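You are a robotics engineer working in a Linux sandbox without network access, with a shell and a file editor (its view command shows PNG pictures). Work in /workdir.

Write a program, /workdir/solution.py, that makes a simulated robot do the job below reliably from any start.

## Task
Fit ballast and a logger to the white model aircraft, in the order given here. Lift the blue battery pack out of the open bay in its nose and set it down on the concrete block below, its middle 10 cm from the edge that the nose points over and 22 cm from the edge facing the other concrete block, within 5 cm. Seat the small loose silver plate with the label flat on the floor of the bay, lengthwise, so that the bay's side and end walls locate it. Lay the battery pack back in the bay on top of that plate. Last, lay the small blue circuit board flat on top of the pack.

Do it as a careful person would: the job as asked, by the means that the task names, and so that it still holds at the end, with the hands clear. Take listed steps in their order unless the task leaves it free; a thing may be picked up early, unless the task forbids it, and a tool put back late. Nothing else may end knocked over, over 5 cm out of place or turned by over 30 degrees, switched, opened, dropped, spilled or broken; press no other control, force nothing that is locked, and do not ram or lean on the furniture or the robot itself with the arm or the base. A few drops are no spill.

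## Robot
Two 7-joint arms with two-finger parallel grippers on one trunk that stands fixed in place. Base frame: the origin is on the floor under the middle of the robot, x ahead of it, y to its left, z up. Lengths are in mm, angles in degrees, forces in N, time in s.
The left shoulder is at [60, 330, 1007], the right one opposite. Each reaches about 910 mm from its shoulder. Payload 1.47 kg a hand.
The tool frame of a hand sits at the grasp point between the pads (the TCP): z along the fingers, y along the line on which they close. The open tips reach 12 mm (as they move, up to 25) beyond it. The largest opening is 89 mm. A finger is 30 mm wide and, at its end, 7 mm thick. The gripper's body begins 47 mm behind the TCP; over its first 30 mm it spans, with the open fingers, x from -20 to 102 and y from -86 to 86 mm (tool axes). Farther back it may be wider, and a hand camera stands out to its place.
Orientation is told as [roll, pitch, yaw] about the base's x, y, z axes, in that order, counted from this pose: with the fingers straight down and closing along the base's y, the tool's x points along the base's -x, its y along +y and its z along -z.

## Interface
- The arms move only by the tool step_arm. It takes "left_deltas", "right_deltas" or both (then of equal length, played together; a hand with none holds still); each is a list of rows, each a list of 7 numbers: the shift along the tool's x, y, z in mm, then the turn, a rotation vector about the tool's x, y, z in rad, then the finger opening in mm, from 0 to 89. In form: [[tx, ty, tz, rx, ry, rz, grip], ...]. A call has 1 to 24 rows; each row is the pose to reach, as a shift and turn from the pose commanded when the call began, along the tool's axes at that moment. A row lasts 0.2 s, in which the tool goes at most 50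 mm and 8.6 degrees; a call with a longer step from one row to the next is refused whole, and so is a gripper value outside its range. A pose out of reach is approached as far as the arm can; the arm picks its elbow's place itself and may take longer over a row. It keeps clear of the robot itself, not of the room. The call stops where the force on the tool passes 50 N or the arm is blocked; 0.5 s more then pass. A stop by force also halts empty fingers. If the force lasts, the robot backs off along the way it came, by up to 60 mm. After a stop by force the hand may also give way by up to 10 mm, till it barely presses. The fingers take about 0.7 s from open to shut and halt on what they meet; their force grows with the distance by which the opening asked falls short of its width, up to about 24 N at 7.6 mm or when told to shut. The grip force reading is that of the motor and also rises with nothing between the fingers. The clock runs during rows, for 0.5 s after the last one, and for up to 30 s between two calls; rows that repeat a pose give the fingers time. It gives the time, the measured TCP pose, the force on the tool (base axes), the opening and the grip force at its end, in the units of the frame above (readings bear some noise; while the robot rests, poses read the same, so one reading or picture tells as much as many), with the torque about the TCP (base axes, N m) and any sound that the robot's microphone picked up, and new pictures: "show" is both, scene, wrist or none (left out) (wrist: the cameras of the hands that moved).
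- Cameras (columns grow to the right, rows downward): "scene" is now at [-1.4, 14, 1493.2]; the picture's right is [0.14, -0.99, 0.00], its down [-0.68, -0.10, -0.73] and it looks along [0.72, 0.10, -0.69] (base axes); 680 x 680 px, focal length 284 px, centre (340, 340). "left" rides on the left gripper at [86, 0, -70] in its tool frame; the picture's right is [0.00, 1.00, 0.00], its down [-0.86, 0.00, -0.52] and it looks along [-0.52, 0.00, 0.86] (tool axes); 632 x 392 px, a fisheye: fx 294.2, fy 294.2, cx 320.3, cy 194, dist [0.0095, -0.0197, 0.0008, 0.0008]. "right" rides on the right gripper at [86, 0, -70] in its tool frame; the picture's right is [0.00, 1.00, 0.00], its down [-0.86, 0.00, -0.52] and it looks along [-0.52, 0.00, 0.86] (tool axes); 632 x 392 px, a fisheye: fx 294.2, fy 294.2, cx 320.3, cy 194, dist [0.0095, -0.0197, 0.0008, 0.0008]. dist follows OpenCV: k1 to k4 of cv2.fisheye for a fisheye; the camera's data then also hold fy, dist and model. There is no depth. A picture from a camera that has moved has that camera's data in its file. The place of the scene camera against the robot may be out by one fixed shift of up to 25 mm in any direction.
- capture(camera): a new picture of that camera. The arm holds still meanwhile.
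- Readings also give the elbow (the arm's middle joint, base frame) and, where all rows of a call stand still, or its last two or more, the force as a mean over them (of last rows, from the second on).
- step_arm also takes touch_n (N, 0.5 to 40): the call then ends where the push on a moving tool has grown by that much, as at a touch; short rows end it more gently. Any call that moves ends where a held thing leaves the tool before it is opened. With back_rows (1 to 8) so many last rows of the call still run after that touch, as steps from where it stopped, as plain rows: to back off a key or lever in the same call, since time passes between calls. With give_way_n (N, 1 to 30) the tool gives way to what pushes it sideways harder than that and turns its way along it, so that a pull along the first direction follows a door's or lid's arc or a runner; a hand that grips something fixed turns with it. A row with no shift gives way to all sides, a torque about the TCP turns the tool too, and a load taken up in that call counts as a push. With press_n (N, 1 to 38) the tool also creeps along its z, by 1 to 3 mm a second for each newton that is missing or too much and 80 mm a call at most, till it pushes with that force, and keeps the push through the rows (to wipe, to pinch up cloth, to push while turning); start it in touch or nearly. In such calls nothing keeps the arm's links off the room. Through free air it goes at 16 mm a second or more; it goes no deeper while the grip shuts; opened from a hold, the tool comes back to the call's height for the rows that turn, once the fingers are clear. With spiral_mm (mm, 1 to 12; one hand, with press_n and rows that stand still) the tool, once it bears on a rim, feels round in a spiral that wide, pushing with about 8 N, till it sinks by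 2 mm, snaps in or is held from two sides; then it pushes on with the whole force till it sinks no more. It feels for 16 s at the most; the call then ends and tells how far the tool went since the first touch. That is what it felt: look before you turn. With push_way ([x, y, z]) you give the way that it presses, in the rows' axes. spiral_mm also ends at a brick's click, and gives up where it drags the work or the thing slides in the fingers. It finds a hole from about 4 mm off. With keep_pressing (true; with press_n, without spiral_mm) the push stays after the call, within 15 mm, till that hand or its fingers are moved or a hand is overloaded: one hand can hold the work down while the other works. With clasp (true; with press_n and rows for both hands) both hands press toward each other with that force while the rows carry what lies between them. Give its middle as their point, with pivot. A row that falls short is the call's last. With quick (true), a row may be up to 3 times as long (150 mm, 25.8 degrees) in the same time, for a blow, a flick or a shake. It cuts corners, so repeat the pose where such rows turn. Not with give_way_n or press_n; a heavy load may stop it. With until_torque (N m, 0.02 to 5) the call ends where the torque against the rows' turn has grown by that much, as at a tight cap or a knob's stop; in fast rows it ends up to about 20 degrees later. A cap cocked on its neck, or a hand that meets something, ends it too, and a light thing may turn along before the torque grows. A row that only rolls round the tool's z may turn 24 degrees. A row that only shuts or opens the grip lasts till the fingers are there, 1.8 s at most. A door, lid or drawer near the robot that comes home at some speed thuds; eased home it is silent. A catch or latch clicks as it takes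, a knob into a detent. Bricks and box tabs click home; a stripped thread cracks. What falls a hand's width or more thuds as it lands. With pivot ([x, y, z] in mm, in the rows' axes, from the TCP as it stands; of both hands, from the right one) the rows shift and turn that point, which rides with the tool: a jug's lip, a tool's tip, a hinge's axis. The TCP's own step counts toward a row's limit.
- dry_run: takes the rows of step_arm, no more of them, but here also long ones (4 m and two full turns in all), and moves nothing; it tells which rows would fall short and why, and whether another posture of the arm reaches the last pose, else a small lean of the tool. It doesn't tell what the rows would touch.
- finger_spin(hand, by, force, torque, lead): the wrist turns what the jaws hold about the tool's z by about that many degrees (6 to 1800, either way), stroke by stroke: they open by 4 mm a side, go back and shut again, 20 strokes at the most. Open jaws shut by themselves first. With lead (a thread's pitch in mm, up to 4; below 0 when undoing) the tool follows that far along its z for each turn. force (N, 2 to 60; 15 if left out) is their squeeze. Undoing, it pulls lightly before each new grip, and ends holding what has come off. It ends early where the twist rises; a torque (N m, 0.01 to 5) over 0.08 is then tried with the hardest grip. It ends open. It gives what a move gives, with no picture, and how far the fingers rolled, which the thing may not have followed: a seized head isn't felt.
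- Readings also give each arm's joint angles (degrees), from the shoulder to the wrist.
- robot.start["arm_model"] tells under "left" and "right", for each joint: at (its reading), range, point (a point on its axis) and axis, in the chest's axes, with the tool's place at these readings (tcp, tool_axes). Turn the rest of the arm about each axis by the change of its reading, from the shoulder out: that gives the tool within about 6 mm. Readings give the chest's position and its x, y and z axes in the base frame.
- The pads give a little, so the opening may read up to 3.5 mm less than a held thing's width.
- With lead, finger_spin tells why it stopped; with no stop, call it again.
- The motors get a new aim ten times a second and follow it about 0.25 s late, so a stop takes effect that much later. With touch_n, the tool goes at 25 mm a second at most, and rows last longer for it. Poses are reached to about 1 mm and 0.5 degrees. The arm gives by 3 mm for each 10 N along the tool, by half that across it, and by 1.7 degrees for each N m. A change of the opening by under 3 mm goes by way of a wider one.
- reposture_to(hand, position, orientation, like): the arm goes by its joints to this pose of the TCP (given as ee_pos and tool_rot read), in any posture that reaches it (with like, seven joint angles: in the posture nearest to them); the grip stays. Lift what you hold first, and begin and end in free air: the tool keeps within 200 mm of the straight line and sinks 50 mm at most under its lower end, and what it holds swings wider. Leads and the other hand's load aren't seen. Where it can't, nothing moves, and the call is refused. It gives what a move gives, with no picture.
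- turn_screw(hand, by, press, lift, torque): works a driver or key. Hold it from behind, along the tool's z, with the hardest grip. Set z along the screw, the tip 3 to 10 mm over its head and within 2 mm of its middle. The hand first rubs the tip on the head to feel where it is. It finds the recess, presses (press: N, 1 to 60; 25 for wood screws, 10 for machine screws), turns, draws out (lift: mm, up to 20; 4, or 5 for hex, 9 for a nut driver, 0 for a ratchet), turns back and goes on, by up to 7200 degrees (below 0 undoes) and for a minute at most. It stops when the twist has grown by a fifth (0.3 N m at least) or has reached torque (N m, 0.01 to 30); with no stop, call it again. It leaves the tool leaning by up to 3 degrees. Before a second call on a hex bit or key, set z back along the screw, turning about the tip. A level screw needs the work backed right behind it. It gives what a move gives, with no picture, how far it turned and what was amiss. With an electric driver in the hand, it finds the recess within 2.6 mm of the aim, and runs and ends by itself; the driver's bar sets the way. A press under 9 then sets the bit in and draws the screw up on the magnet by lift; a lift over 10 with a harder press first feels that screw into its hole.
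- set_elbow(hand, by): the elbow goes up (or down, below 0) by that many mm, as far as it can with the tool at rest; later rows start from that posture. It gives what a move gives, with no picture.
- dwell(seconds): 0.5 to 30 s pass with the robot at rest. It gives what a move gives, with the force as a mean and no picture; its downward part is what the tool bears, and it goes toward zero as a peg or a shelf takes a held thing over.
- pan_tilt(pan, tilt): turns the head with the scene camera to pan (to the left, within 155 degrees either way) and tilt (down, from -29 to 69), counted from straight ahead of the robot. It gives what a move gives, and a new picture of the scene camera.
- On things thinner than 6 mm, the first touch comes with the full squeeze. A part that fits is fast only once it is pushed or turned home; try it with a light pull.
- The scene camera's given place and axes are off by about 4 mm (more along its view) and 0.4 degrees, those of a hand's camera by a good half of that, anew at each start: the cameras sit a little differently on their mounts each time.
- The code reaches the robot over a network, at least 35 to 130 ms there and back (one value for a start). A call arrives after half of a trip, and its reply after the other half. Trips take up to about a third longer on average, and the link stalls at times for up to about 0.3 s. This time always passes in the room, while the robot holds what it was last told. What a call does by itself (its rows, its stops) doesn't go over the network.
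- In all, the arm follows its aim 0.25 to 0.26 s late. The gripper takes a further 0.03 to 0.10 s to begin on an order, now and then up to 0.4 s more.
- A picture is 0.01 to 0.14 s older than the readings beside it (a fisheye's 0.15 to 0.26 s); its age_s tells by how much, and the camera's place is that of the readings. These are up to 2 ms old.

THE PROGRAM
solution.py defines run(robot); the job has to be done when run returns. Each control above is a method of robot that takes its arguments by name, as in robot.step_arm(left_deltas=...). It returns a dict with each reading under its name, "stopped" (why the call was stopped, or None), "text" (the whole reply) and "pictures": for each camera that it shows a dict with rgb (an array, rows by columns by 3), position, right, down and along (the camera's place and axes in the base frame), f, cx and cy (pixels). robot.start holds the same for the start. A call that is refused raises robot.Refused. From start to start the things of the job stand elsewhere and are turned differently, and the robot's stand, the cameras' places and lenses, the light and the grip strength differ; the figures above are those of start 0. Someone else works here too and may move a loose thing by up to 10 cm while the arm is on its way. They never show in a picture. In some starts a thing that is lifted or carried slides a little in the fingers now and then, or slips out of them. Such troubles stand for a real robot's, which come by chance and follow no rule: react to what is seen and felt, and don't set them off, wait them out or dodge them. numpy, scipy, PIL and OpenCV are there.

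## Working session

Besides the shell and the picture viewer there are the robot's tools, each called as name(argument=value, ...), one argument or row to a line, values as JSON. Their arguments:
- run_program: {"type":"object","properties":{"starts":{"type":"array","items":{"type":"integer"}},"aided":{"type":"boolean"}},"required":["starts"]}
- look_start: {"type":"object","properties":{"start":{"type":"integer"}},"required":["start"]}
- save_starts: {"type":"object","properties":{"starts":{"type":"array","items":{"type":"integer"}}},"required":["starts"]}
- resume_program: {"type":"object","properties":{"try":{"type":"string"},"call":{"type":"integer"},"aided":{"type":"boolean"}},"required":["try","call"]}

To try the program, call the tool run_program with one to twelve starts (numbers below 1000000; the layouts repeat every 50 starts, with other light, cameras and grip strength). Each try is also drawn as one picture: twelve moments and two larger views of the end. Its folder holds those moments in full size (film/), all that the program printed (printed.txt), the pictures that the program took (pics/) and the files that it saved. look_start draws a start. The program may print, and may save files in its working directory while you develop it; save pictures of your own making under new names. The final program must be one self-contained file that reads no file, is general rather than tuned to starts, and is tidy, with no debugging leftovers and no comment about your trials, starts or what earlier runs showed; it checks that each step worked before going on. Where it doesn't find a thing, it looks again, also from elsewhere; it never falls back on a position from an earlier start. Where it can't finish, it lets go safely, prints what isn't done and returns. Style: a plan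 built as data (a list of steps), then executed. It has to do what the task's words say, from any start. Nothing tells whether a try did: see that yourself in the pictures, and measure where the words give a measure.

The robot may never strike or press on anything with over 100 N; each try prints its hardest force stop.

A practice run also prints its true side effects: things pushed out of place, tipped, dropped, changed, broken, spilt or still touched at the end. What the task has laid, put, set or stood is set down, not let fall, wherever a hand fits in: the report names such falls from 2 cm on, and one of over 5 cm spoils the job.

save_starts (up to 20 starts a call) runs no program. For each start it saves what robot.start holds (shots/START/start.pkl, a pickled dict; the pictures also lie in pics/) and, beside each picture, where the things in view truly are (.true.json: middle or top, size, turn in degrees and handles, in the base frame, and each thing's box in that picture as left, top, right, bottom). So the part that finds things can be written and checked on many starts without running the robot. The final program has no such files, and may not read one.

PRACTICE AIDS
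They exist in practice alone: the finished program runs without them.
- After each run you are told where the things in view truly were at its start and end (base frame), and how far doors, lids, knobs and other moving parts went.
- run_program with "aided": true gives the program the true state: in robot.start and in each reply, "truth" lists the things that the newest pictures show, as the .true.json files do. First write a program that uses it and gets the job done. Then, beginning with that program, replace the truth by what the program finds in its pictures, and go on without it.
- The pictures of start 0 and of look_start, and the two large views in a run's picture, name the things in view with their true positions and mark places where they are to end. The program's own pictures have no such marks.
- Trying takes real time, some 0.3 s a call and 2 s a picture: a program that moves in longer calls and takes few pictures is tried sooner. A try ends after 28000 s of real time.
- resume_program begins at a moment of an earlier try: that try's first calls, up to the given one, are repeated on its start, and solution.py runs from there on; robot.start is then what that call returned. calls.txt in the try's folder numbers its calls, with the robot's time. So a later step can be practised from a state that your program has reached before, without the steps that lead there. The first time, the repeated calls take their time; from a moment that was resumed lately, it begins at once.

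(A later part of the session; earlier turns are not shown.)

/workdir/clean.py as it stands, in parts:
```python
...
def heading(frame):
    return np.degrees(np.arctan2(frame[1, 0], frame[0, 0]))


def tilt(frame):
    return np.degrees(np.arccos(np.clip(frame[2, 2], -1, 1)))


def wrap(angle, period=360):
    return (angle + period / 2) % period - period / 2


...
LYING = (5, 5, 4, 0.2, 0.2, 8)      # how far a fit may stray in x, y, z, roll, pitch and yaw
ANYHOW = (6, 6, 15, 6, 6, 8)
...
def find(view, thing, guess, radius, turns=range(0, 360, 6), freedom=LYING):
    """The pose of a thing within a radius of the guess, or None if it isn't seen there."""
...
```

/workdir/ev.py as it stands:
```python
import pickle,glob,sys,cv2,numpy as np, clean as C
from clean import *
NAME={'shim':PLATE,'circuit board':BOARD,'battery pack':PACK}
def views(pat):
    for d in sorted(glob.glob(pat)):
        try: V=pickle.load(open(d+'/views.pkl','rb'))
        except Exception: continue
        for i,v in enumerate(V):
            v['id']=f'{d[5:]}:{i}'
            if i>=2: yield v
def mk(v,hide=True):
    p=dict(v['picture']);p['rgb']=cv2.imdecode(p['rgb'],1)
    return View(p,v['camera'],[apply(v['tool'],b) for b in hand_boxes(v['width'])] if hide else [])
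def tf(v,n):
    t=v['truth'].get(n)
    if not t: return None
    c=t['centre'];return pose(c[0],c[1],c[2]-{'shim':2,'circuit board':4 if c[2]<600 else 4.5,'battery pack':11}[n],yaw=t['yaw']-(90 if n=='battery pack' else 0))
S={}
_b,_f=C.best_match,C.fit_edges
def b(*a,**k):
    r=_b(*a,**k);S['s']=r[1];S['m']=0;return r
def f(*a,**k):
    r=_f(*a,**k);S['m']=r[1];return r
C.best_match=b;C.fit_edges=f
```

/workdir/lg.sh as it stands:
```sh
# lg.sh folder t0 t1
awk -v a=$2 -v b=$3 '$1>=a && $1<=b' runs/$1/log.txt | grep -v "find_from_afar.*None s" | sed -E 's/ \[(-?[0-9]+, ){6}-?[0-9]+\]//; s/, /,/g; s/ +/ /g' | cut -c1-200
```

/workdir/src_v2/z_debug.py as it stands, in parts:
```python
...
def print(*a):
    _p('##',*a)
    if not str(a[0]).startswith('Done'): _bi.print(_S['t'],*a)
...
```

```bash
cd /workdir; sh lg.sh 010_start26 44 96 | grep -v " \. " ; echo; sh lg.sh 010_start13 145 200 | grep -v " \. "; echo; sh lg.sh 010_start23 44 80 | grep -v " \. ";  sh lg.sh 010_start18 44 64 | grep -v " \. "; sh lg.sh 010_start27 136 141 | grep -v " \. "; sh lg.sh 010_start29 107 111 | grep -v " \. "
```

```text
 44.0 ## Setback: the load slipped out of the fingers
 49.6 find locate15 v 7 battery pack None s 0.18 m None true [543.0,-35.0,564.0] 87.0 13
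 49.6 find locate70 v 7 battery pack None s 0.51 m None true [543.0,-35.0,564.0] 87.0 13
 51.8 find locate15 v 8 battery pack None s 0.26 m None true [543.0,-35.0,564.0] 87.0 13
 51.8 find locate70 v 8 battery pack None s 0.48 m None true [543.0,-35.0,564.0] 87.0 13
 57.3 find locate15 v 9 plate [462.8,-21.2,550.3,0.0,0.0,-66.4] s 0.96 m 0.91 true [462.0,-21.0,552.0] -66.0 0 ERR [ 0.8 -0.2 -1.7]
 57.3 find locate15 v 9 circuit board [542.5,-108.1,552.5,0.0,0.0,-18.3] s 0.9 m 1.0 true [542.0,-107.0,554.0] 162.0 0 ERR [ 0.5 -1.1 -1.5]
 57.3 find locate230 v 9 battery pack [544.2,-37.5,562.7,0.0,0.0,-3.6] s 0.9 m 1.0 true [543.0,-35.0,564.0] 87.0 13 ERR [ 1.2 -2.5 -1.3]
 57.3 Grip(turn=0,lean=0,shift=-14,width=30,gap=7) ['PARKING']
 62.6 find hover15 v 10 battery pack [542.9,-37.1,562.5,0.0,-0.0,-3.5] s 0.83 m 0.77 true [543.0,-35.0,564.0] 87.0 13 ERR [-0.1 -2.1 -1.5]
 67.7 feel pick_up [556.9,-38.0,578.9,180.0,0.0,-3.5] err None xy [0.2,-0.3]
 74.5 find check_hold v 11 battery pack None s 0.43 m None true [585.0,28.0,595.0] 41.0 5
 78.4 feel set_down [594.3,17.0,580.7,180.0,0.0,-49.2] err -1.8 xy [0.4,-0.4]
 85.2 find locate15 v 12 plate [462.7,-21.3,549.8,0.0,0.0,-66.3] s 0.96 m 0.91 true [462.0,-21.0,552.0] -66.0 0 ERR [ 0.7 -0.3 -2.2]
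 85.2 find locate15 v 12 circuit board [542.5,-108.2,552.4,0.0,-0.0,-18.0] s 0.9 m 1.0 true [542.0,-107.0,554.0] 162.0 0 ERR [ 0.5 -1.2 -1.6]
 85.2 find locate15 v 12 battery pack [586.5,27.2,558.6,-0.1,0.0,-49.3] s 0.85 m 1.0 true [585.0,28.0,561.0] 41.0 0 ERR [ 1.5 -0.8 -2.4]
 85.2 ## Done: set the battery pack down on the block
 88.1 find locate15 v 13 battery pack [586.7,27.4,558.8,-0.1,0.0,-49.3] s 0.84 m 1.0 true [585.0,28.0,561.0] 41.0 0 ERR [ 1.7 -0.6 -2.2]
 88.1 find locate15 v 13 circuit board [543.0,-108.0,552.3,0.0,-0.0,-18.2] s 0.91 m 1.0 true [542.0,-107.0,554.0] 162.0 0 ERR [ 1. -1. -1.7]
 88.1 find locate15 v 13 plate [463.1,-21.1,549.9,0.0,0.0,-66.2] s 0.96 m 0.91 true [462.0,-21.0,552.0] -66.0 0 ERR [ 1.1 -0.1 -2.1]
 88.1 Grip(turn=0,lean=0,shift=0,width=30,gap=7) ['ACROSS_PACK']
 92.3 find hover15 v 14 plate [462.6,-21.4,550.7,0.0,0.2,-66.4] s 0.91 m 0.98 true [462.0,-21.0,552.0] -66.0 0 ERR [ 0.6 -0.4 -1.3]
 95.9 feel pick_up [462.6,-21.4,570.6,180.0,0.0,-66.4] err 3.0 xy [-0.4,0.1]
 95.9 ## Setback: a finger came down on something beside the plate

 148.2 find locate15 v 19 plate [673.6,140.1,1001.9,-0.0,-0.0,145.3] s 0.91 m 0.75 true [671.0,141.0,996.0] 145.0 0 ERR [ 2.6 -0.9 5.9]
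 148.2 Grip(turn=0,lean=5,shift=0,width=30,gap=3) ['BAY_FLOOR']
 150.5 find hover15 v 20 plate [673.5,140.4,998.9,-0.0,-0.1,145.6] s 0.87 m 0.68 true [671.0,141.0,996.0] 145.0 0 ERR [ 2.5 -0.6 2.9]
 154.2 feel pick_up [671.8,141.6,1029.0,180.0,-5.0,-34.4] err -0.9 xy [0.6,0.0]
 157.8 ## Setback: the fingers missed the plate
 161.1 find locate15 v 21 plate [671.3,141.5,995.1,0.0,0.0,145.7] s 0.9 m 0.84 true [671.0,141.0,996.0] 145.0 0 ERR [ 0.3 0.5 -0.9]
 166.6 feel feels_seated [667.1,144.4,1025.7,180.0,-12.0,-34.3] err -0.3 xy [-0.1,0.1]
 166.6 ## Done: seat the plate on the floor of the bay
 173.9 find locate15 v 22 circuit board [674.0,43.4,552.2,-0.0,-0.0,-50.4] s 0.77 m 1.0 true [673.0,43.0,554.0] 130.0 0 ERR [ 1. 0.4 -1.8]
 173.9 find locate15 v 22 battery pack [639.9,122.3,558.6,0.1,-0.0,130.7] s 0.83 m 1.0 true [640.0,121.0,561.0] -139.0 0 ERR [-0.1 1.3 -2.4]
 173.9 Grip(turn=0,lean=0,shift=0,width=30,gap=7) ['ON_PLATE']
 177.7 find hover15 v 23 battery pack [640.2,120.2,561.6,-0.0,0.2,130.7] s 0.85 m 1.0 true [640.0,121.0,561.0] -139.0 0 ERR [ 0.2 -0.8 0.6]
 182.8 feel pick_up [640.2,120.1,580.3,180.0,0.0,-49.3] err None xy [-0.1,-0.2]
 189.4 ## DROP battery pack [598. -4. 898.]
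 191.8 ## Setback: the load slipped out of the fingers
 198.2 find locate15 v 24 circuit board [674.4,43.4,552.1,-0.0,0.0,-50.3] s 0.77 m 1.0 true [673.0,43.0,554.0] 130.0 0 ERR [ 1.4 0.4 -1.9]
 198.2 find locate15 v 24 battery pack None s 0.02 m None true [635.0,-26.0,561.0] -127.0 180
 198.2 find locate230 v 24 battery pack None s 0.6 m 0.4 true [635.0,-26.0,561.0] -127.0 180

 44.9 ## Setback: the load slipped out of the fingers
 50.0 find locate15 v 7 battery pack None s 0.2 m None true [583.0,10.0,561.0] 98.0 0
 50.0 find locate70 v 7 battery pack None s 0.48 m None true [583.0,10.0,561.0] 98.0 0
 52.5 find locate15 v 8 battery pack None s 0.27 m None true [583.0,10.0,561.0] 98.0 0
 52.5 find locate70 v 8 battery pack None s 0.48 m None true [583.0,10.0,561.0] 98.0 0
 58.1 find locate15 v 9 plate [446.2,-71.2,553.2,-0.0,-0.0,-124.6] s 0.95 m 0.87 true [445.0,-71.0,552.0] -124.0 0 ERR [ 1.2 -0.2 1.2]
 58.1 find locate15 v 9 circuit board None s 0.03 m None true [467.0,-641.0,4.0] -49.0 180
 58.1 find locate230 v 9 circuit board None s 0.53 m None true [467.0,-641.0,4.0] -49.0 180
 58.1 find locate230 v 9 battery pack [585.7,11.7,556.8,-0.0,0.0,7.7] s 0.84 m 1.0 true [583.0,10.0,561.0] 98.0 0 ERR [ 2.7 1.7 -4.2]
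 58.1 Grip(turn=0,lean=20,shift=0,width=30,gap=7) ['PARKING']
 64.8 find hover15 v 10 battery pack [584.7,10.8,561.8,0.0,-0.1,7.8] s 0.9 m 1.0 true [583.0,10.0,561.0] 98.0 0 ERR [1.7 0.8 0.8]
 69.7 feel pick_up [576.4,9.6,581.3,180.0,-20.0,7.8] err None xy [0.3,0.9]
 76.0 ## Setback: the load slipped out of the fingers
 49.2 find locate15 v 7 battery pack None s 0.19 m None true [620.0,21.0,563.0] 57.0 9
 49.2 find locate70 v 7 battery pack None s 0.51 m None true [620.0,21.0,563.0] 57.0 9
 51.5 find locate15 v 8 battery pack None s 0.29 m None true [620.0,21.0,563.0] 57.0 9
 51.5 find locate70 v 8 battery pack None s 0.48 m None true [620.0,21.0,563.0] 57.0 9
 57.0 find locate15 v 9 plate [503.1,27.4,550.1,0.0,-0.0,-152.0] s 0.97 m 0.92 true [503.0,27.0,552.0] -152.0 0 ERR [ 0.1 0.4 -1.9]
 57.0 find locate15 v 9 circuit board [589.9,-27.0,551.6,-0.0,-0.0,-149.0] s 0.85 m 1.0 true [590.0,-27.0,554.0] 31.0 0 ERR [-0.1 0. -2.4]
 57.0 find locate230 v 9 battery pack [620.5,19.2,561.1,0.0,0.0,-33.2] s 0.91 m 1.0 true [620.0,21.0,563.0] 57.0 9 ERR [ 0.5 -1.8 -1.9]
 57.0 Grip(turn=90,lean=0,shift=0,width=70,gap=7) ['PARKING']
 63.8 find hover15 v 10 battery pack [609.3,9.7,544.5,-0.1,-0.0,-33.1] s 0.73 m 0.94 true [620.0,21.0,563.0] 57.0 9 ERR [-10.7 -11.3 -18.5]
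 63.8 ## Setback: there is no way to grip the battery pack
 136.3 ## Setback: the load slipped out of the fingers
 140.3 find locate15 v 18 battery pack [584.7,100.6,557.0,0.1,-0.0,130.8] s 0.83 m 1.0 true [584.0,100.0,561.0] -139.0 0 ERR [ 0.7 0.6 -4. ]
 140.3 find locate15 v 18 circuit board [566.6,10.1,554.1,-0.0,-0.0,-52.8] s 0.57 m 0.9 true [566.0,11.0,554.0] 127.0 0 ERR [ 0.6 -0.9 0.1]
 140.3 find locate15 v 18 plate None s 0.4 m None true [544.0,9.0,561.0] 45.0 0
 140.3 find locate230 v 18 plate [545.2,8.4,559.5,-0.0,-0.0,45.6] s 0.95 m 1.0 true [544.0,9.0,561.0] 45.0 0 ERR [ 1.2 -0.6 -1.5]
 140.3 ## Setback: there is no way to grip the plate
 107.4 ## Setback: the load slipped out of the fingers
 110.0 find locate15 v 14 battery pack [621.2,66.3,555.4,0.1,-0.0,130.8] s 0.82 m 1.0 true [620.0,64.0,561.0] -139.0 0 ERR [ 1.2 2.3 -5.6]
 110.0 find locate15 v 14 circuit board [557.0,-58.7,551.5,0.0,-0.0,66.1] s 0.7 m 0.88 true [556.0,-58.0,554.0] -114.0 0 ERR [ 1. -0.7 -2.5]
 110.0 find locate15 v 14 plate None s 0.34 m None true [572.0,-38.0,561.0] -112.0 0
 110.0 find locate230 v 14 plate [572.8,-38.2,559.4,0.0,0.0,-111.8] s 0.94 m 0.98 true [572.0,-38.0,561.0] -112.0 0 ERR [ 0.8 -0.2 -1.6]
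 110.0 ## Setback: there is no way to grip the plate
```

```bash
cd /workdir; cat > ev2.py <<'E'
from ev import *
import collections
R=collections.defaultdict(list)
N={'plate':'shim'}
F={'L':LYING,'A':ANYHOW,'M':(5,5,4,1,1,8)}
for v in views(sys.argv[1]):
    vw=None
    for who,name,g,rad,a,k,res in v['finds']:
        if res is None or who[:5] not in('locat','hover') or rad>20: continue
        n=N.get(name,name); T=tf(v,n)
        if T is None: continue
        vw=vw or mk(v); tt=v['truth'][n]['tilt']
        for fn,fr in F.items():
            r=find(vw,NAME[n],g,rad,turns=[wrap(heading(res)-heading(g))//6*6+d for d in (0,6)],freedom=fr)
            if r is None: print('none',v['id'],n,fn);continue
            e=(r-T)[:3,3]; row=[np.hypot(*e[:2]),e[2],tilt(r)]
            if tt>2: print('tilted',v['id'],n,tt,fn,np.round(row,1))
            else: R[n,who[:5],'bay' if T[2,3]>900 else 'blk',fn].append(row)
for k in sorted(R):
    A=np.array(R[k]); print(*k,len(A),'xy',np.round(np.percentile(A[:,0],[50,95,100]),1),'z',np.round(np.percentile(A[:,1],[0,5,50,95,100]),1),'tilt',np.round(np.percentile(A[:,2],[50,95,100]),1))
E
time python3 ev2.py "runs/0[01][09]_*"
```

```text
tilted 010_start14:23 circuit board 180 L [0.7 6.6 0.1]
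tilted 010_start14:23 circuit board 180 A [0.8 6.8 0.8]
tilted 010_start14:23 circuit board 180 M [0.8 6.7 0.4]
tilted 010_start14:25 circuit board 180 L [0.3 5.4 0.1]
tilted 010_start14:25 circuit board 180 A [0.3 2.5 6.6]
tilted 010_start14:25 circuit board 180 M [0.2 4.8 1.3]
tilted 010_start18:10 battery pack 9 L [ 15.6 -18.5   0.1]
tilted 010_start18:10 battery pack 9 A [  7.7 -10.5   4.2]
tilted 010_start18:10 battery pack 9 M [ 11.7 -14.4   1.9]
tilted 010_start18:11 battery pack 9 L [ 2.3 -1.1  0. ]
tilted 010_start18:11 battery pack 9 A [ 1.2 -1.3  5.5]
tilted 010_start18:11 battery pack 9 M [ 2.  -1.2  0.9]
tilted 010_start18:12 battery pack 9 L [ 16.3 -18.9   0.1]
tilted 010_start18:12 battery pack 9 A [3.  0.6 9.6]
tilted 010_start18:12 battery pack 9 M [ 12.  -14.5   2.1]
tilted 010_start18:13 battery pack 9 L [ 1.9 -1.7  0. ]
tilted 010_start18:13 battery pack 9 A [ 1.2 -1.8  6.2]
tilted 010_start18:13 battery pack 9 M [ 1.6 -1.7  0.9]
tilted 010_start18:14 battery pack 9 L [ 15.8 -18.4   0. ]
tilted 010_start18:14 battery pack 9 A [  7.4 -10.1   4.6]
tilted 010_start18:14 battery pack 9 M [ 11.6 -14.2   2.3]
tilted 010_start18:15 battery pack 9 L [ 2.1 -2.3  0. ]
tilted 010_start18:15 battery pack 9 A [ 1.6 -2.4  6.4]
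tilted 010_start18:15 battery pack 9 M [ 1.9 -2.3  0.9]
tilted 010_start18:16 battery pack 9 L [ 15.8 -18.2   0.1]
tilted 010_start18:16 battery pack 9 A [3.  0.5 9.5]
tilted 010_start18:16 battery pack 9 M [ 11.7 -14.1   2. ]
tilted 010_start18:17 battery pack 9 L [ 2.2 -1.   0. ]
tilted 010_start18:17 battery pack 9 A [ 1.  -0.7  4.3]
tilted 010_start18:17 battery pack 9 M [ 1.9 -1.   0.8]
tilted 010_start18:18 battery pack 9 L [ 15.5 -18.1   0.1]
tilted 010_start18:18 battery pack 9 A [  7.6 -10.2   4.1]
tilted 010_start18:18 battery pack 9 M [ 11.7 -14.2   1.8]
tilted 010_start18:19 battery pack 9 L [ 2.2 -1.4  0. ]
tilted 010_start18:19 battery pack 9 A [ 1.3 -1.5  4.7]
tilted 010_start18:19 battery pack 9 M [ 2.  -1.4  0.7]
tilted 010_start18:20 battery pack 9 L [ 16.2 -18.6   0. ]
tilted 010_start18:20 battery pack 9 A [ 3.1  0.7 10. ]
tilted 010_start18:20 battery pack 9 M [ 12.1 -14.5   2.2]
tilted 010_start18:21 battery pack 9 L [ 2.1 -1.3  0. ]
tilted 010_start18:21 battery pack 9 A [ 1.4 -2.   5.6]
tilted 010_start18:21 battery pack 9 M [ 1.9 -1.4  0.8]
tilted 010_start18:22 battery pack 9 L [ 15.6 -18.3   0.1]
tilted 010_start18:22 battery pack 9 A [  7.4 -10.2   4.4]
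tilted 010_start18:22 battery pack 9 M [ 11.5 -14.2   2. ]
tilted 010_start18:23 battery pack 9 L [ 2.1 -1.6  0. ]
tilted 010_start18:23 battery pack 9 A [ 1.2 -1.3  5.3]
tilted 010_start18:23 battery pack 9 M [ 1.8 -1.6  0.9]
tilted 010_start18:24 battery pack 9 L [ 16.4 -18.9   0. ]
tilted 010_start18:24 battery pack 9 A [2.9 0.3 9.8]
tilted 010_start18:24 battery pack 9 M [ 12.2 -14.7   2.2]
tilted 010_start18:25 battery pack 9 L [ 2.1 -1.3  0. ]
tilted 010_start18:25 battery pack 9 A [ 0.9 -1.2  3.7]
tilted 010_start18:25 battery pack 9 M [ 1.9 -1.4  0.7]
tilted 010_start18:26 battery pack 9 L [ 15.6 -18.4   0.1]
tilted 010_start18:26 battery pack 9 A [3.1 0.7 9.8]
tilted 010_start18:26 battery pack 9 M [  8.  -10.6   3.7]
tilted 010_start19:17 shim 13 L [ 3.9 -0.8  0.1]
tilted 010_start19:17 shim 13 A [ 0.5 -1.6 11.8]
tilted 010_start19:17 shim 13 M [ 3.6 -0.8  1.3]
tilted 010_start19:18 shim 13 L [3.8 0.  0.1]
tilted 010_start19:18 shim 13 A [ 2.1 -0.9  7. ]
tilted 010_start19:18 shim 13 M [3.5 0.3 1.2]
tilted 010_start21:15 shim 9 L [ 2.5 -4.8  0.1]
tilted 010_start21:15 shim 9 A [ 1.  -2.1 10.3]
tilted 010_start21:15 shim 9 M [ 2.1 -4.2  2.5]
tilted 010_start26:10 battery pack 13 L [ 2.1 -1.5  0. ]
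tilted 010_start26:10 battery pack 13 A [ 3.1  1.1 11.8]
tilted 010_start26:10 battery pack 13 M [ 1.9 -1.5  0.7]
battery pack hover bay A 25 xy [0.5 1.1 1.5] z [-0.5 -0.2  0.9  1.9  2.2] tilt [0.4 0.8 0.9]
battery pack hover bay L 25 xy [0.4 0.9 1.2] z [-1.1 -0.5  0.7  1.6  1.9] tilt [0.1 0.2 0.2]
battery pack hover bay M 25 xy [0.5 1.  1.4] z [-0.5 -0.3  0.8  1.8  2.1] tilt [0.3 0.7 0.7]
battery pack hover blk A 23 xy [1.2 2.4 2.7] z [-0.1  0.   1.2  1.9  2.1] tilt [0.7 0.9 1.1]
battery pack hover blk L 23 xy [0.7 1.9 2.3] z [-0.5 -0.2  0.6  1.5  1.7] tilt [0.2 0.2 0.2]
battery pack hover blk M 23 xy [1.1 2.2 2.6] z [-0.1 -0.1  1.1  1.9  2. ] tilt [0.6 0.7 0.8]
battery pack locat bay A 65 xy [0.6 1.2 1.4] z [-1.1 -0.7  0.7  2.1  2.6] tilt [0.8 1.9 2.6]
battery pack locat bay L 65 xy [0.5 0.8 1.5] z [-0.4 -0.2  0.9  1.8  2.2] tilt [0.  0.1 0.1]
battery pack locat bay M 65 xy [0.5 0.9 1.4] z [-0.7 -0.6  0.8  2.   2.4] tilt [0.4 0.8 1. ]
battery pack locat blk A 134 xy [1.4 2.  2.7] z [-6.  -5.2 -2.7 -0.4  0.1] tilt [2.5 3.4 4.1]
battery pack locat blk L 134 xy [1.7 3.  3.2] z [-6.4 -5.7 -3.3 -0.6 -0.2] tilt [0.1 0.1 0.1]
battery pack locat blk M 134 xy [1.5 2.2 2.9] z [-6.  -5.3 -3.  -0.5  0.1] tilt [1.1 1.7 2.1]
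circuit board hover blk A 21 xy [0.5 1.  1. ] z [-1.9 -1.8 -1.3 -0.8 -0.8] tilt [0.6 1.1 1.5]
circuit board hover blk L 21 xy [0.4 0.8 0.9] z [-1.4 -1.4 -1.  -0.5 -0.4] tilt [0.1 0.2 0.2]
circuit board hover blk M 21 xy [0.5 0.9 1. ] z [-1.8 -1.6 -1.2 -0.8 -0.7] tilt [0.5 0.8 0.8]
circuit board locat bay A 15 xy [0.4 0.9 1.1] z [-4.8 -3.5 -1.   0.2  1.1] tilt [ 4.   9.9 10.2]
circuit board locat bay L 15 xy [0.4 1.2 1.4] z [-2.3 -2.2 -1.3  1.5  5.1] tilt [0.  0.1 0.1]
circuit board locat bay M 15 xy [0.4 1.  1.1] z [-2.3 -2.2 -0.9  2.2  3.9] tilt [0.9 2.7 2.7]
circuit board locat blk A 158 xy [0.9 1.6 3.9] z [-6.9 -3.8 -2.4 -0.7 -0.2] tilt [1.3 2.2 2.8]
circuit board locat blk L 158 xy [0.9 1.5 3.3] z [-4.4 -3.3 -2.3 -0.5  0.4] tilt [0.  0.  0.1]
circuit board locat blk M 158 xy [0.9 1.5 3.3] z [-4.6 -3.4 -2.3 -0.7  0.3] tilt [0.2 0.5 0.6]
shim hover bay A 1 xy [0.6 0.6 0.6] z [-1.7 -1.7 -1.7 -1.7 -1.7] tilt [3.8 3.8 3.8]
shim hover bay L 1 xy [2.6 2.6 2.6] z [2.9 2.9 2.9 2.9 2.9] tilt [0.1 0.1 0.1]
shim hover bay M 1 xy [0.6 0.6 0.6] z [-1.1 -1.1 -1.1 -1.1 -1.1] tilt [3. 3. 3.]
shim hover blk A 57 xy [0.7 1.4 1.5] z [-4.1 -3.  -1.7 -1.2 -0.6] tilt [0.9 1.5 4.1]
shim hover blk L 57 xy [0.7 1.2 2.9] z [-2.4 -2.2 -1.4 -0.8  1.4] tilt [0.2 0.3 0.3]
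shim hover blk M 57 xy [0.7 1.3 1.6] z [-3.3 -2.8 -1.6 -1.  -0.6] tilt [0.7 1.2 2.8]
shim locat bay A 18 xy [0.9 2.9 3.2] z [-1.8 -0.9  3.7  8.1  8.4] tilt [ 5.9 10.6 11.3]
shim locat bay L 18 xy [0.6 1.7 2.8] z [-2.8 -2.6 -1.4  2.   5.9] tilt [0.  0.1 0.1]
shim locat bay M 18 xy [0.6 1.8 2.8] z [-2.7 -2.4 -1.2  3.1  5.8] tilt [0.8 2.  2.6]
shim locat blk A 126 xy [0.8 1.6 2.2] z [-5.3 -4.4 -2.2  0.3  1.7] tilt [1.4 3.1 8.5]
shim locat blk L 126 xy [0.8 1.4 2.3] z [-5.2 -3.7 -1.8  0.4  1.4] tilt [0.  0.1 0.1]
shim locat blk M 126 xy [0.8 1.8 2.3] z [-5.1 -4.3 -1.9  0.4  1.5] tilt [0.3 0.9 1. ]
real	1m20.846s
user	1m16.663s
sys	0m0.372s
```

```bash
cd /workdir; ls; wc -l src/*; cat build.sh; cat src/e_job.py
```

```text
base.py
build.sh
cam.py
cl.py
clean.py
col.py
e1.py
e2.py
e3.py
ev.py
ev1.py
ev2.py
fe.py
hold.py
kin.py
lg.sh
mk.sh
mk2.sh
mock.py
mont.py
p1.py
pics
r1.py
runs
shots
solution.py
src
src_v1
src_v2
start0
t1.py
t2.py
t3.py
t4.py
t5.py
t6.py
t7.py
tt.py
v
vw.py
   96 src/a_geometry.py
  105 src/b_models.py
  171 src/c_vision.py
  161 src/d_arm.py
  495 src/e_job.py
   60 src/z_debug.py
   19 src/z_drop.py
 1107 total
cat src/[a-e]_*.py > clean.py
if [ "$1" = clean ]; then cp clean.py solution.py; else cat clean.py src/z_debug.py $1 > solution.py; fi
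python3 -c "import solution"

# ---------------------------------------------------------------- places and grips

BAY, BLOCK = "bay", "block"


@dataclass(frozen=True, eq=False)
class Place:
    ground: object          # what it lies on: the bay, the block or the pack
    middle: np.ndarray      # the pose there that a thing should have
    play: tuple             # how far off it may end along x, y and z
    support: tuple = (np.inf, np.inf)   # length and width of the face that bears it
    around: float = 0       # how much higher the surroundings of that face are
    dip: float = 0          # how far the thing is tilted to the nose as it is let go
    via: object = None      # a place where a thing from the block is first taken in a better grip


PARKING = Place(BLOCK, pose(-100, -220), (33, 33, 8))
HANDY_SPOT = Place(BLOCK, pose(-110, -110), (60, 60, 12))
# On the ground only the very tips get hold of the plate. Across the pack the pads reach round its ends.
ACROSS_PACK = Place(PACK, pose(z=PACK.size[2], yaw=90), (12, 20, 6), PACK.size[:2], -PACK.size[2])
# The bay has room for the plate and one finger, so that end goes in first.
BAY_FLOOR = Place(BAY, pose(), (10, 3.5, 4), BAY_SIZE[:2], BAY_SIZE[2], dip=10, via=ACROSS_PACK)
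ON_PLATE = Place(BAY, pose(z=PLATE.size[2]), (4.5, 3.5, 2.4), BAY_SIZE[:2], BAY_SIZE[2] - PLATE.size[2])
ON_PACK = Place(PACK, pose(1.5, 0, PACK.size[2]), (8, 5, 6), PACK.size[:2], -PACK.size[2])


@dataclass(frozen=True)
class Grip:
    turn: float             # of the hand against the thing: 0 or 180 across it, 90 or 270 along it
    lean: float
    shift: float            # along the pads, off the thing's middle
    width: float
    gap: float              # between each open finger and the thing

    @property
    def opening(self):
        return self.width + 2 * self.gap

    @property
    def across(self):
        return self.turn % 180 == 0

    def tool(self, tips):
        """The tool's pose in the thing's frame, with the tips' lowest corner at that height."""
        low_corner = 15 * np.sin(np.radians(self.lean))
        return (pose(yaw=self.turn) @ pose(self.shift, 0, tips + low_corner, pitch=self.lean)
                @ FINGERS_DOWN @ pose(z=-tip_length(self.width)))

    def room(self, points):
        """How near points in the thing's frame come to the ground that the fingers sweep."""
        local = apply(inv(pose(yaw=self.turn) @ pose(self.shift)), points)[:, :2]
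        return box_distance(local, (FINGER_WIDTH / 2, self.opening / 2 + FINGER_THICKNESS)).min(initial=99)


def levelled(frame):
    return pose(*frame[:3, 3], yaw=heading(frame))


def box_of(thing, frame, margin):
    length, width, height = thing.size
    x, y = length / 2 + margin, width / 2 + margin
    return apply(frame, corners((-x, x), (-y, y), (0, height)))


def underside(thing):
    return corners(*(np.linspace(-0.5, 0.5, 15) * size for size in thing.size[:2]), [0])


def finger_tips(opening):
    pad, back = opening / 2, opening / 2 + FINGER_THICKNESS
    return corners((-15, 15), (-back, -pad - 3, -pad, pad, pad + 3, back), [tip_length(opening)])


# ---------------------------------------------------------------- the job

ATTEMPTS = 10
CRUISE = 65                 # least height of the TCP over block or bay on level moves
LEEWAY = 12                 # what a plan keeps from obstacles (mm) and from the joints' limits (degrees)
LEAST_LEEWAY = 4            # what must be left of that when the move is made
GRID = (250, 2)             # half size in cells and cell size of the map of the block's top
FUMBLES = ((0, 0), (0, 1.5), (0, -1.5), (-2.5, 0), (2.5, 0), (-1, 3), (-1, -3))     # offsets tried at a place

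RIGHT_REST = pose(280, -420, 1280) @ FINGERS_DOWN
LOOKOUTS = [pose(x, y, 1200, pitch=30, yaw=150) @ FINGERS_DOWN
            for x, y in ((520, 80), (480, -60), (540, 220), (400, 80))]
VIEWPOINTS = {              # x, y, height and lean
    BAY: ((25, 0, 75, 15), (45, 25, 95, 15)),
    BLOCK: ((45, 180, 190, 25), (15, 230, 110, 10), (55, 90, 80, 25), (-15, 200, 90, 35), (85, 180, 300, 35)),
}
ELBOW_INWARD = (100, 60, -128, 97, 72, 96, -42)


class Job:
    def __init__(self, robot):
        self.arm, self.idle_arm = Arm(robot, "left"), Arm(robot, "right")
        self.seen = {}          # bay, block or thing: where it was last seen or put
        self.held = self.grip = self.in_hand = self.bound_for = self.let_go_at = None
        self.clutter = np.zeros((2 * GRID[0] + 1,) * 2, bool)

    @property
    def bay(self):
        return self.seen[BAY]

    @property
    def block(self):
        return self.seen[BLOCK]

    def level_of(self, frame):
        return BAY if frame[2, 3] > self.bay[2, 3] - 40 else BLOCK

    def height_of(self, frame):
        return frame[2, 3] - self.seen[self.level_of(frame)][2, 3]

    def correct_level(self, level, error):
        """A touch tells heights better than the camera: shift all that is known on that level."""
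        self.seen = {name: raised(frame, error * (self.level_of(frame) == level)) for name, frame in self.seen.items()}

    def lies_at(self, frame, place):
        local = inv(self.seen[place.ground] @ place.middle) @ frame
        lengthwise = place.ground == BLOCK or abs(wrap(heading(local), 180)) < 8
        return lengthwise and tilt(local) < 5 and (np.abs(local[:3, 3]) < place.play).all()

    # ---- getting about

    def swing(self, tool):
        """How far the hand is turned from its usual heading, with the camera toward the tail."""
        return wrap(heading(tool @ FINGERS_DOWN) - heading(self.bay))

    def cruising(self, tool):
        return raised(tool, max(0, CRUISE - self.height_of(tool)))

    def post(self, level, x, y, height, lean=25, swing=0):
        """A pose of the tool at x, y of the bay's frame and at a height over a level, leaning to the nose."""
        z = (self.seen[level] - self.bay)[2, 3] + height
        return self.bay @ pose(x, y, z, pitch=lean) @ pose(yaw=swing) @ FINGERS_DOWN

    def route(self, start, target):
        """Stops that lead to the target: level moves at cruising height, and the shaft between."""
        ends = [self.cruising(start), self.cruising(target)]
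        if self.level_of(start) != self.level_of(target):
            ends[1:1] = [self.post(self.level_of(end), *SHAFT, self.height_of(end), swing=self.swing(end) / 2)
                         for end in ends]
        elif self.level_of(start) == BLOCK:
            low, high = sorted(ends, key=self.height_of)
            ends[1:1] = [raised(high, (low - high)[2, 3])]
        return ends + [target]

    def leeway(self, joints):
        centres, radii = self.arm.spheres(joints)
        gaps = [(box_distance(apply(inv(self.bay @ frame), centres), half) - radii).min()
                for frame, half in OBSTACLES.values()]
        return min(self.arm.joint_room(joints), *gaps)

    def can_visit(self, *targets, leeway=LEEWAY):
        """Whether the arm gets to these poses in turn and keeps off the obstacles all the way."""
        if any(abs(self.swing(target) - 15) > 140 for target in targets):
            return False
        stops = [stop for leg in zip((self.arm.aim, *targets), targets) for stop in self.route(*leg)]
        least = min(leeway, self.leeway(self.arm.joints) - 4)
        return all(joints is not None and self.leeway(joints) > least for joints in self.arm.postures(stops))

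    def rise(self):
        if self.height_of(self.arm.aim) < CRUISE - 5:
            self.arm.move(self.cruising(self.arm.aim), step=12)

    def travel(self, target, opening=None):
        self.rise()
        if not self.can_visit(target, leeway=LEAST_LEEWAY):
            raise Setback("there is no clear way for the arm")
        # Each stop is given twice, so that the arm cuts no corner.
        self.arm.move(*np.repeat(self.route(self.arm.aim, target)[1:-1], 2, axis=0), opening=opening)

    # ---- looking

    def views(self, level):
        """Views of the bay or of the block's top, from one place after another."""
        for post in (self.post(level, *numbers) for numbers in VIEWPOINTS[level]):
            if self.can_visit(post):
                self.travel(post, WIDE_OPEN)
                self.arm.lower_elbow(ELBOW_INWARD)
                yield self.arm.look()

    def note_clutter(self, view):
        """Mark on the map what has a colour and is none of the things of the job."""
        boxes = [box_of(thing, frame, 3) for thing, frame in self.seen.items()
                 if thing in (PACK, BOARD) and self.level_of(frame) == BLOCK]
        maps = view.flat(self.block, *GRID)
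        unknown = View(view.picture, view.camera, boxes).flat(self.block, *GRID)["sight"] == 1
        self.clutter = np.where(maps["sight"] == 1, (np.abs(maps["blue"]) > 0.18) & unknown, self.clutter)

    def clutter_near(self, frame, thing):
        """Points within a hand's reach of the frame that are taken up by other things on the block."""
        rows, columns = np.nonzero(self.clutter)
        points = np.vstack([apply(self.block, np.c_[columns - GRID[0], rows - GRID[0], 0 * rows] * GRID[1]),
                            *(apply(self.seen[other], underside(other)) for other in (PACK, PLATE, BOARD)
                              if other is not thing and other in self.seen)])
        near = (norm(points - frame[:3, 3], axis=1) < 140) & (self.height_of(frame) < 15)
        return points[near & (self.level_of(frame) == BLOCK)]

    def spot(self, view, thing, level):
        """Look for the thing in a view of a level, first where it was last. Returns whether it is seen."""
        guesses = [(self.bay @ pose(z=BAY_SIZE[2]), 70, ANYHOW) if level == BAY
                   else (self.block @ pose(-130, -160), 230, LYING)]
        if thing in self.seen and self.level_of(self.seen[thing]) == level:
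            guesses.insert(0, (levelled(self.seen[thing]), 15, ANYHOW if (thing, level) == (PACK, BAY) else LYING))
        for guess, radius, freedom in guesses:
            found = find(view, thing, guess, radius, freedom=freedom)
            if found is not None:
                if freedom is LYING and (found - guess)[2, 3] < 5:
                    found[2, 3] = guess[2, 3]
                if abs(wrap(heading(found) - heading(guess))) > 90:
                    found = found @ pose(yaw=180)
                self.seen[thing] = found
                if level == BLOCK:
                    self.note_clutter(view)
                return True
        return False

    def locate(self, thing):
        """Look for the thing, first on the level where it was last and then on the other."""
        was_upper = thing in self.seen and self.level_of(self.seen[thing]) == BAY
        for level in (BAY, BLOCK) if was_upper else (BLOCK, BAY):
            for view in self.views(level):
                for other in (PACK, PLATE, BOARD):
                    if other is not thing and other in self.seen and level == BLOCK == self.level_of(self.seen[other]):
                        self.spot(view, other, BLOCK)
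                if self.spot(view, thing, level):
                    return self.seen[thing]
        raise GiveUp(f"the {thing.name} is nowhere in sight")

    # ---- where to let go

    def free_spots(self, thing, grip, place):
        """Poses on the block, near the middle of the place, with room for the thing and the hand."""
        middle = self.block @ place.middle
        points = self.clutter_near(middle, thing)
        offsets = np.linspace(-0.75, 0.75, 7) * place.play[0]
        ranked = []
        for x, y, swing in product(offsets, offsets, range(-90, 106, 15)):
            turn = swing - grip.turn
            goal = pose(*apply(middle, (x, y, 0)), yaw=heading(self.bay) + turn)
            local = apply(inv(goal), points)
            room = min(box_distance(local[:, :2], np.divide(thing.size[:2], 2)).min(initial=99),
                       grip.room(local), Grip(0, 0, 0, thing.size[1], 7).room(local))
            if room > 4:
                ranked.append((np.hypot(x, y) + 2 * max(0, 18 - room) + abs(wrap(turn, 180)) / 6, goal))
        return [goal for _, goal in sorted(ranked, key=lambda entry: entry[0])]

    def release_pose(self, thing, grip, in_hand, place, *via):
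        """A reachable pose of the tool in which the thing or a finger just rests on the place, or None."""
        ground = self.seen[place.ground]
        if place.ground == BLOCK:
            tools = [goal @ inv(in_hand) for goal in self.free_spots(thing, grip, place)]
        else:
            make_room = -FINGER_THICKNESS / 2 if place.dip and not grip.across else 0
            goal = levelled(ground) @ place.middle @ pose(make_room, pitch=place.dip)
            tools = sorted((goal @ pose(yaw=yaw) @ inv(in_hand) for yaw in (0, 180)),
                           key=lambda tool: abs(self.swing(tool) - 15))
        lowest = np.vstack([apply(in_hand, underside(thing)), finger_tips(grip.width)])
        for tool in tools:
            local = apply(inv(levelled(ground)) @ tool, lowest)
            beside = (2 * np.abs(local[:, :2]) > place.support).any(axis=1)
            tool = raised(tool, (place.middle[2, 3] + place.around * beside - local[:, 2]).max())
            if self.can_visit(*via, tool, leeway=LEEWAY if via or place.ground == BLOCK else LEAST_LEEWAY):
                return tool
        return None

    # ---- picking up

    def ground_under(self, frame):
        """How far above a thing's underside the finger tips meet the block or the walls of the bay."""
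        return BAY_SIZE[2] * (self.level_of(frame) == BAY) - self.height_of(frame)

    def grips(self, thing):
        """The grips that have room for the fingers, the plainest first."""
        frame = levelled(self.seen[thing])
        points = apply(inv(frame), self.clutter_near(frame, thing))
        ranked = []
        for turn, shift in product((0, 180, 90, 270), (0, -7, 7, -14, 14)):
            width = thing.size[1] if turn % 180 == 0 else thing.size[0]
            if self.level_of(frame) == BLOCK and self.height_of(frame) > 15 and turn % 180 == 0:
                continue
            swing = abs(self.swing(frame @ pose(yaw=turn) @ FINGERS_DOWN) - 15)
            gaps = [gap for gap in ((3,) if self.level_of(frame) == BAY else (7, 5, 3, 2))
                    if Grip(turn, 0, shift, width, gap).room(points) > 2]
            ranked += [(lean + abs(shift) + (7 - gap) ** 2 + swing / 20 + width / 3, Grip(turn, lean, shift, width, gap))
                       for gap in gaps[:1] for lean in (0, 5, 10, 15, 20, 30, 40)]
        return [grip for _, grip in sorted(ranked, key=lambda entry: entry[0])]

    def choose_grip(self, thing, place):
        """A grip, and the place to which it brings the thing: the one asked for, or one on the way."""
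        frame = levelled(self.seen[thing])
        tips = max(thing.tips, self.ground_under(frame))
        on_block = self.level_of(frame) == BLOCK and self.height_of(frame) < 15
        grips = self.grips(thing)
        for stop in filter(None, (place.via if on_block else None, place, HANDY_SPOT)):
            for grip in grips:
                tool = frame @ grip.tool(tips)
                if self.can_visit(tool) and self.release_pose(thing, grip, inv(grip.tool(tips)), stop, tool) is not None:
                    return grip, stop
        raise Setback(f"there is no way to grip the {thing.name}")

    def hover(self, thing, place):
        """Come over the thing and look at it again, until it lies where the hand expects it."""
        for _ in range(3):
            expected = levelled(self.seen[thing])
            grip, self.bound_for = self.choose_grip(thing, place)
            self.travel(self.cruising(expected @ grip.tool(0)), grip.opening)
            if not self.spot(self.arm.look(), thing, self.level_of(expected)):
                break
            found = levelled(self.seen[thing])
            shift, turn = difference(expected, found)
            points = apply(inv(found), self.clutter_near(found, thing))
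            if norm(shift[:2]) < 8 and norm(turn) < 0.15 and grip.room(points) > 0:
                return found, grip
        raise Setback(f"the {thing.name} is no longer where it was")

    def pick_up(self, thing, place):
        arm = self.arm
        frame, grip = self.hover(thing, place)
        ground = self.ground_under(frame)
        tips = max(thing.tips, ground)
        # The tips come out further as the fingers close.
        stretch = (tip_length(grip.width) - tip_length(grip.opening)) * np.cos(np.radians(grip.lean))
        tool = raised(frame @ grip.tool(tips), -stretch)
        error = arm.feel(tool, max(thing.size[2] - tips, 0) + 7, 6 if tips == ground else 0)
        if error is not None and error > 3:
            raise Setback(f"a finger came down on something beside the {thing.name}")
        if error is not None and tips == ground and self.level_of(frame) == BLOCK:
            self.correct_level(BLOCK, error)
        arm.move(raised(tool, (error or 0) + stretch - 0.7))
        arm.move(opening=0, wait=1)
        if abs(arm.width - grip.width) > 3.5:
            arm.move(opening=grip.opening + 6, wait=1)
            raise Setback(f"the fingers missed the {thing.name}")
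        arm.loaded, self.held, self.grip, self.let_go_at = True, thing, grip, None
        self.in_hand = inv(grip.tool(tips))
        self.in_hand[[0, 2], 3] = (inv(arm.tool) @ self.seen[thing])[[0, 2], 3]

    # ---- setting down

    def check_hold(self):
        """See how the thing now sits in the fingers: it may have slid or swung between the pads."""
        view = self.arm.look()
        view.channels["sight"][:] = 1
        freedom = (8, 1, 5, 0.5, 4, 1) if self.grip.across else (1, 8, 5, 4, 0.5, 1)
        found = find(view, self.held, self.arm.tool @ self.in_hand, 25, [0], freedom)
        if found is not None:
            self.in_hand = inv(self.arm.tool) @ found

    def aim_at(self, place):
        tool = self.release_pose(self.held, self.grip, self.in_hand, place)
        if tool is None:
            raise Setback(f"there is no way to set the {self.held.name} down")
        return tool

    def set_down(self):
        """Set the load down where it is bound for. If that fails, it will be put on the block."""
        arm, thing = self.arm, self.held
        place, self.bound_for = self.bound_for, HANDY_SPOT
        self.travel(self.cruising(self.aim_at(place)))
        self.check_hold()
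        tool, ground = self.aim_at(place), self.seen[place.ground]
        for offset in FUMBLES:
            error = arm.feel(pose(*ground[:2, :2] @ offset) @ tool, max(place.around, 4) + 5, place.play[2] + 4)
            if error is None or abs(error) < place.play[2]:
                break
        if error is None or abs(error) >= place.play[2]:
            raise Setback(f"the {thing.name} did not come to rest at the right height")
        if place is PARKING:
            self.correct_level(BLOCK, error)
        self.seen[thing] = levelled(arm.tool @ self.in_hand)
        self.seen[thing][2, 3] = (self.seen[place.ground] @ place.middle)[2, 3]
        arm.loaded, self.let_go_at = False, place
        arm.move(opening=self.grip.width + 4, wait=2)

    def feels_seated(self, thing):
        """Press lightly on the thing; the height of the touch tells whether it lies flat in the bay."""
        tool = self.seen[thing] @ pose(yaw=heading(self.bay) - heading(self.seen[thing])) @ Grip(0, 12, 0, 0, 0).tool(0)
        tool = raised(tool, thing.size[2] - self.height_of(self.seen[thing]))
        self.travel(self.cruising(tool), opening=0)
        error = self.arm.feel(tool, 14, 7)
        return error is not None and abs(error) < 2.5

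    # ---- the steps of the plan

    def make_ready(self):
        self.idle_arm.move(RIGHT_REST)
        self.arm.reposture(LOOKOUTS[0], ELBOW_INWARD)
        if np.abs(self.arm.joints - ELBOW_INWARD).max() > 25:
            raise Setback("the elbow did not swing inward")

    def find_aircraft(self):
        """The pack shows where the bay is; the nose is the end that points toward the robot."""
        for lookout in LOOKOUTS:
            self.arm.move(lookout)
            pack = find_from_afar(self.arm.look(), PACK)
            if pack is not None:
                break
        else:
            raise GiveUp("the battery pack is nowhere in sight")
        self.seen[PACK] = self.seen[BAY] = levelled(pack) @ pose(yaw=0 if pack[:2, 0] @ pack[:2, 3] < 0 else 180)
        self.seen[BAY] = levelled(self.locate(PACK))
        self.arm.calibrate()
        self.seen[BAY] = levelled(self.locate(PACK))

    def find_block(self):
        """The size of the board in the picture tells how far below the block's top lies."""
        for x, y in ((45, 180), (85, 230), (15, 220)):
            self.travel(self.post(BAY, x, y, CRUISE))
            view = self.arm.look()
            board = find_from_afar(view, BOARD)
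            if board is None:
                continue
            block = find_block(view, self.bay @ pose(45, 180, board[2, 3] - self.bay[2, 3]))
            if block is not None:
                self.seen[BLOCK], self.seen[BOARD] = block, board
                return
        raise GiveUp("the block with the circuit board is nowhere in sight")

    def survey_block(self):
        """See from near by how high the block is and what lies on it."""
        for index, view in enumerate(self.views(BLOCK)):
            if index == 0 and (board := find_from_afar(view, BOARD)) is not None:
                self.correct_level(BLOCK, self.height_of(board))
                self.seen[BOARD] = board
            self.note_clutter(view)
            if self.spot(view, PLATE, BLOCK):
                return
        raise Setback("the plate is not seen on the block")

    def transfer(self, thing, place):
        """Bring the thing to the place; end only when it was set down there and is seen to lie there."""
        for _ in range(4):
            if not self.arm.loaded:
                if self.lies_at(self.locate(thing), place) and self.let_go_at is place:
                    return
                self.pick_up(thing, place)
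            self.set_down()
        raise Setback(f"the {thing.name} does not lie as it should")

    def seat(self, thing, place):
        self.transfer(thing, place)
        if not self.feels_seated(thing):
            self.pick_up(thing, place)
            raise Setback(f"the {thing.name} did not feel seated")

    def withdraw(self):
        self.travel(self.post(BAY, 105, 180, 150), WIDE_OPEN)

    def let_go(self):
        """After a failure: put what is held on the block and get the hand clear."""
        if self.arm.loaded:
            self.bound_for = HANDY_SPOT
            self.set_down()
        if BAY in self.seen:
            self.withdraw()


PLAN = [
    ("bring the arms into their working postures", Job.make_ready),
    ("find the aircraft's bay", Job.find_aircraft),
    ("find the concrete block", Job.find_block),
    ("see what lies on the block", Job.survey_block),
    ("set the battery pack down on the block", Job.transfer, PACK, PARKING),
    ("seat the plate on the floor of the bay", Job.seat, PLATE, BAY_FLOOR),
    ("lay the battery pack on the plate", Job.transfer, PACK, ON_PLATE),
    ("lay the circuit board on the pack", Job.transfer, BOARD, ON_PACK),
    ("get the hand clear", Job.withdraw),
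]


def attempt(robot, action, *arguments):
    """Carry out a step, again after each setback. Returns whether it worked."""
    for _ in range(ATTEMPTS):
        try:
            action(*arguments)
            return True
        except (Setback, robot.Refused) as setback:
            print("Setback:", setback)
        except GiveUp as reason:
            print("Cannot go on:", reason)
            break
    return False


def run(robot):
    job = Job(robot)
    for index, (title, action, *arguments) in enumerate(PLAN):
        if not attempt(robot, action, job, *arguments):
            attempt(robot, job.let_go)
            print("Not done:", "; ".join(step[0] for step in PLAN[index:]))
            return
        print("Done:", title)
```

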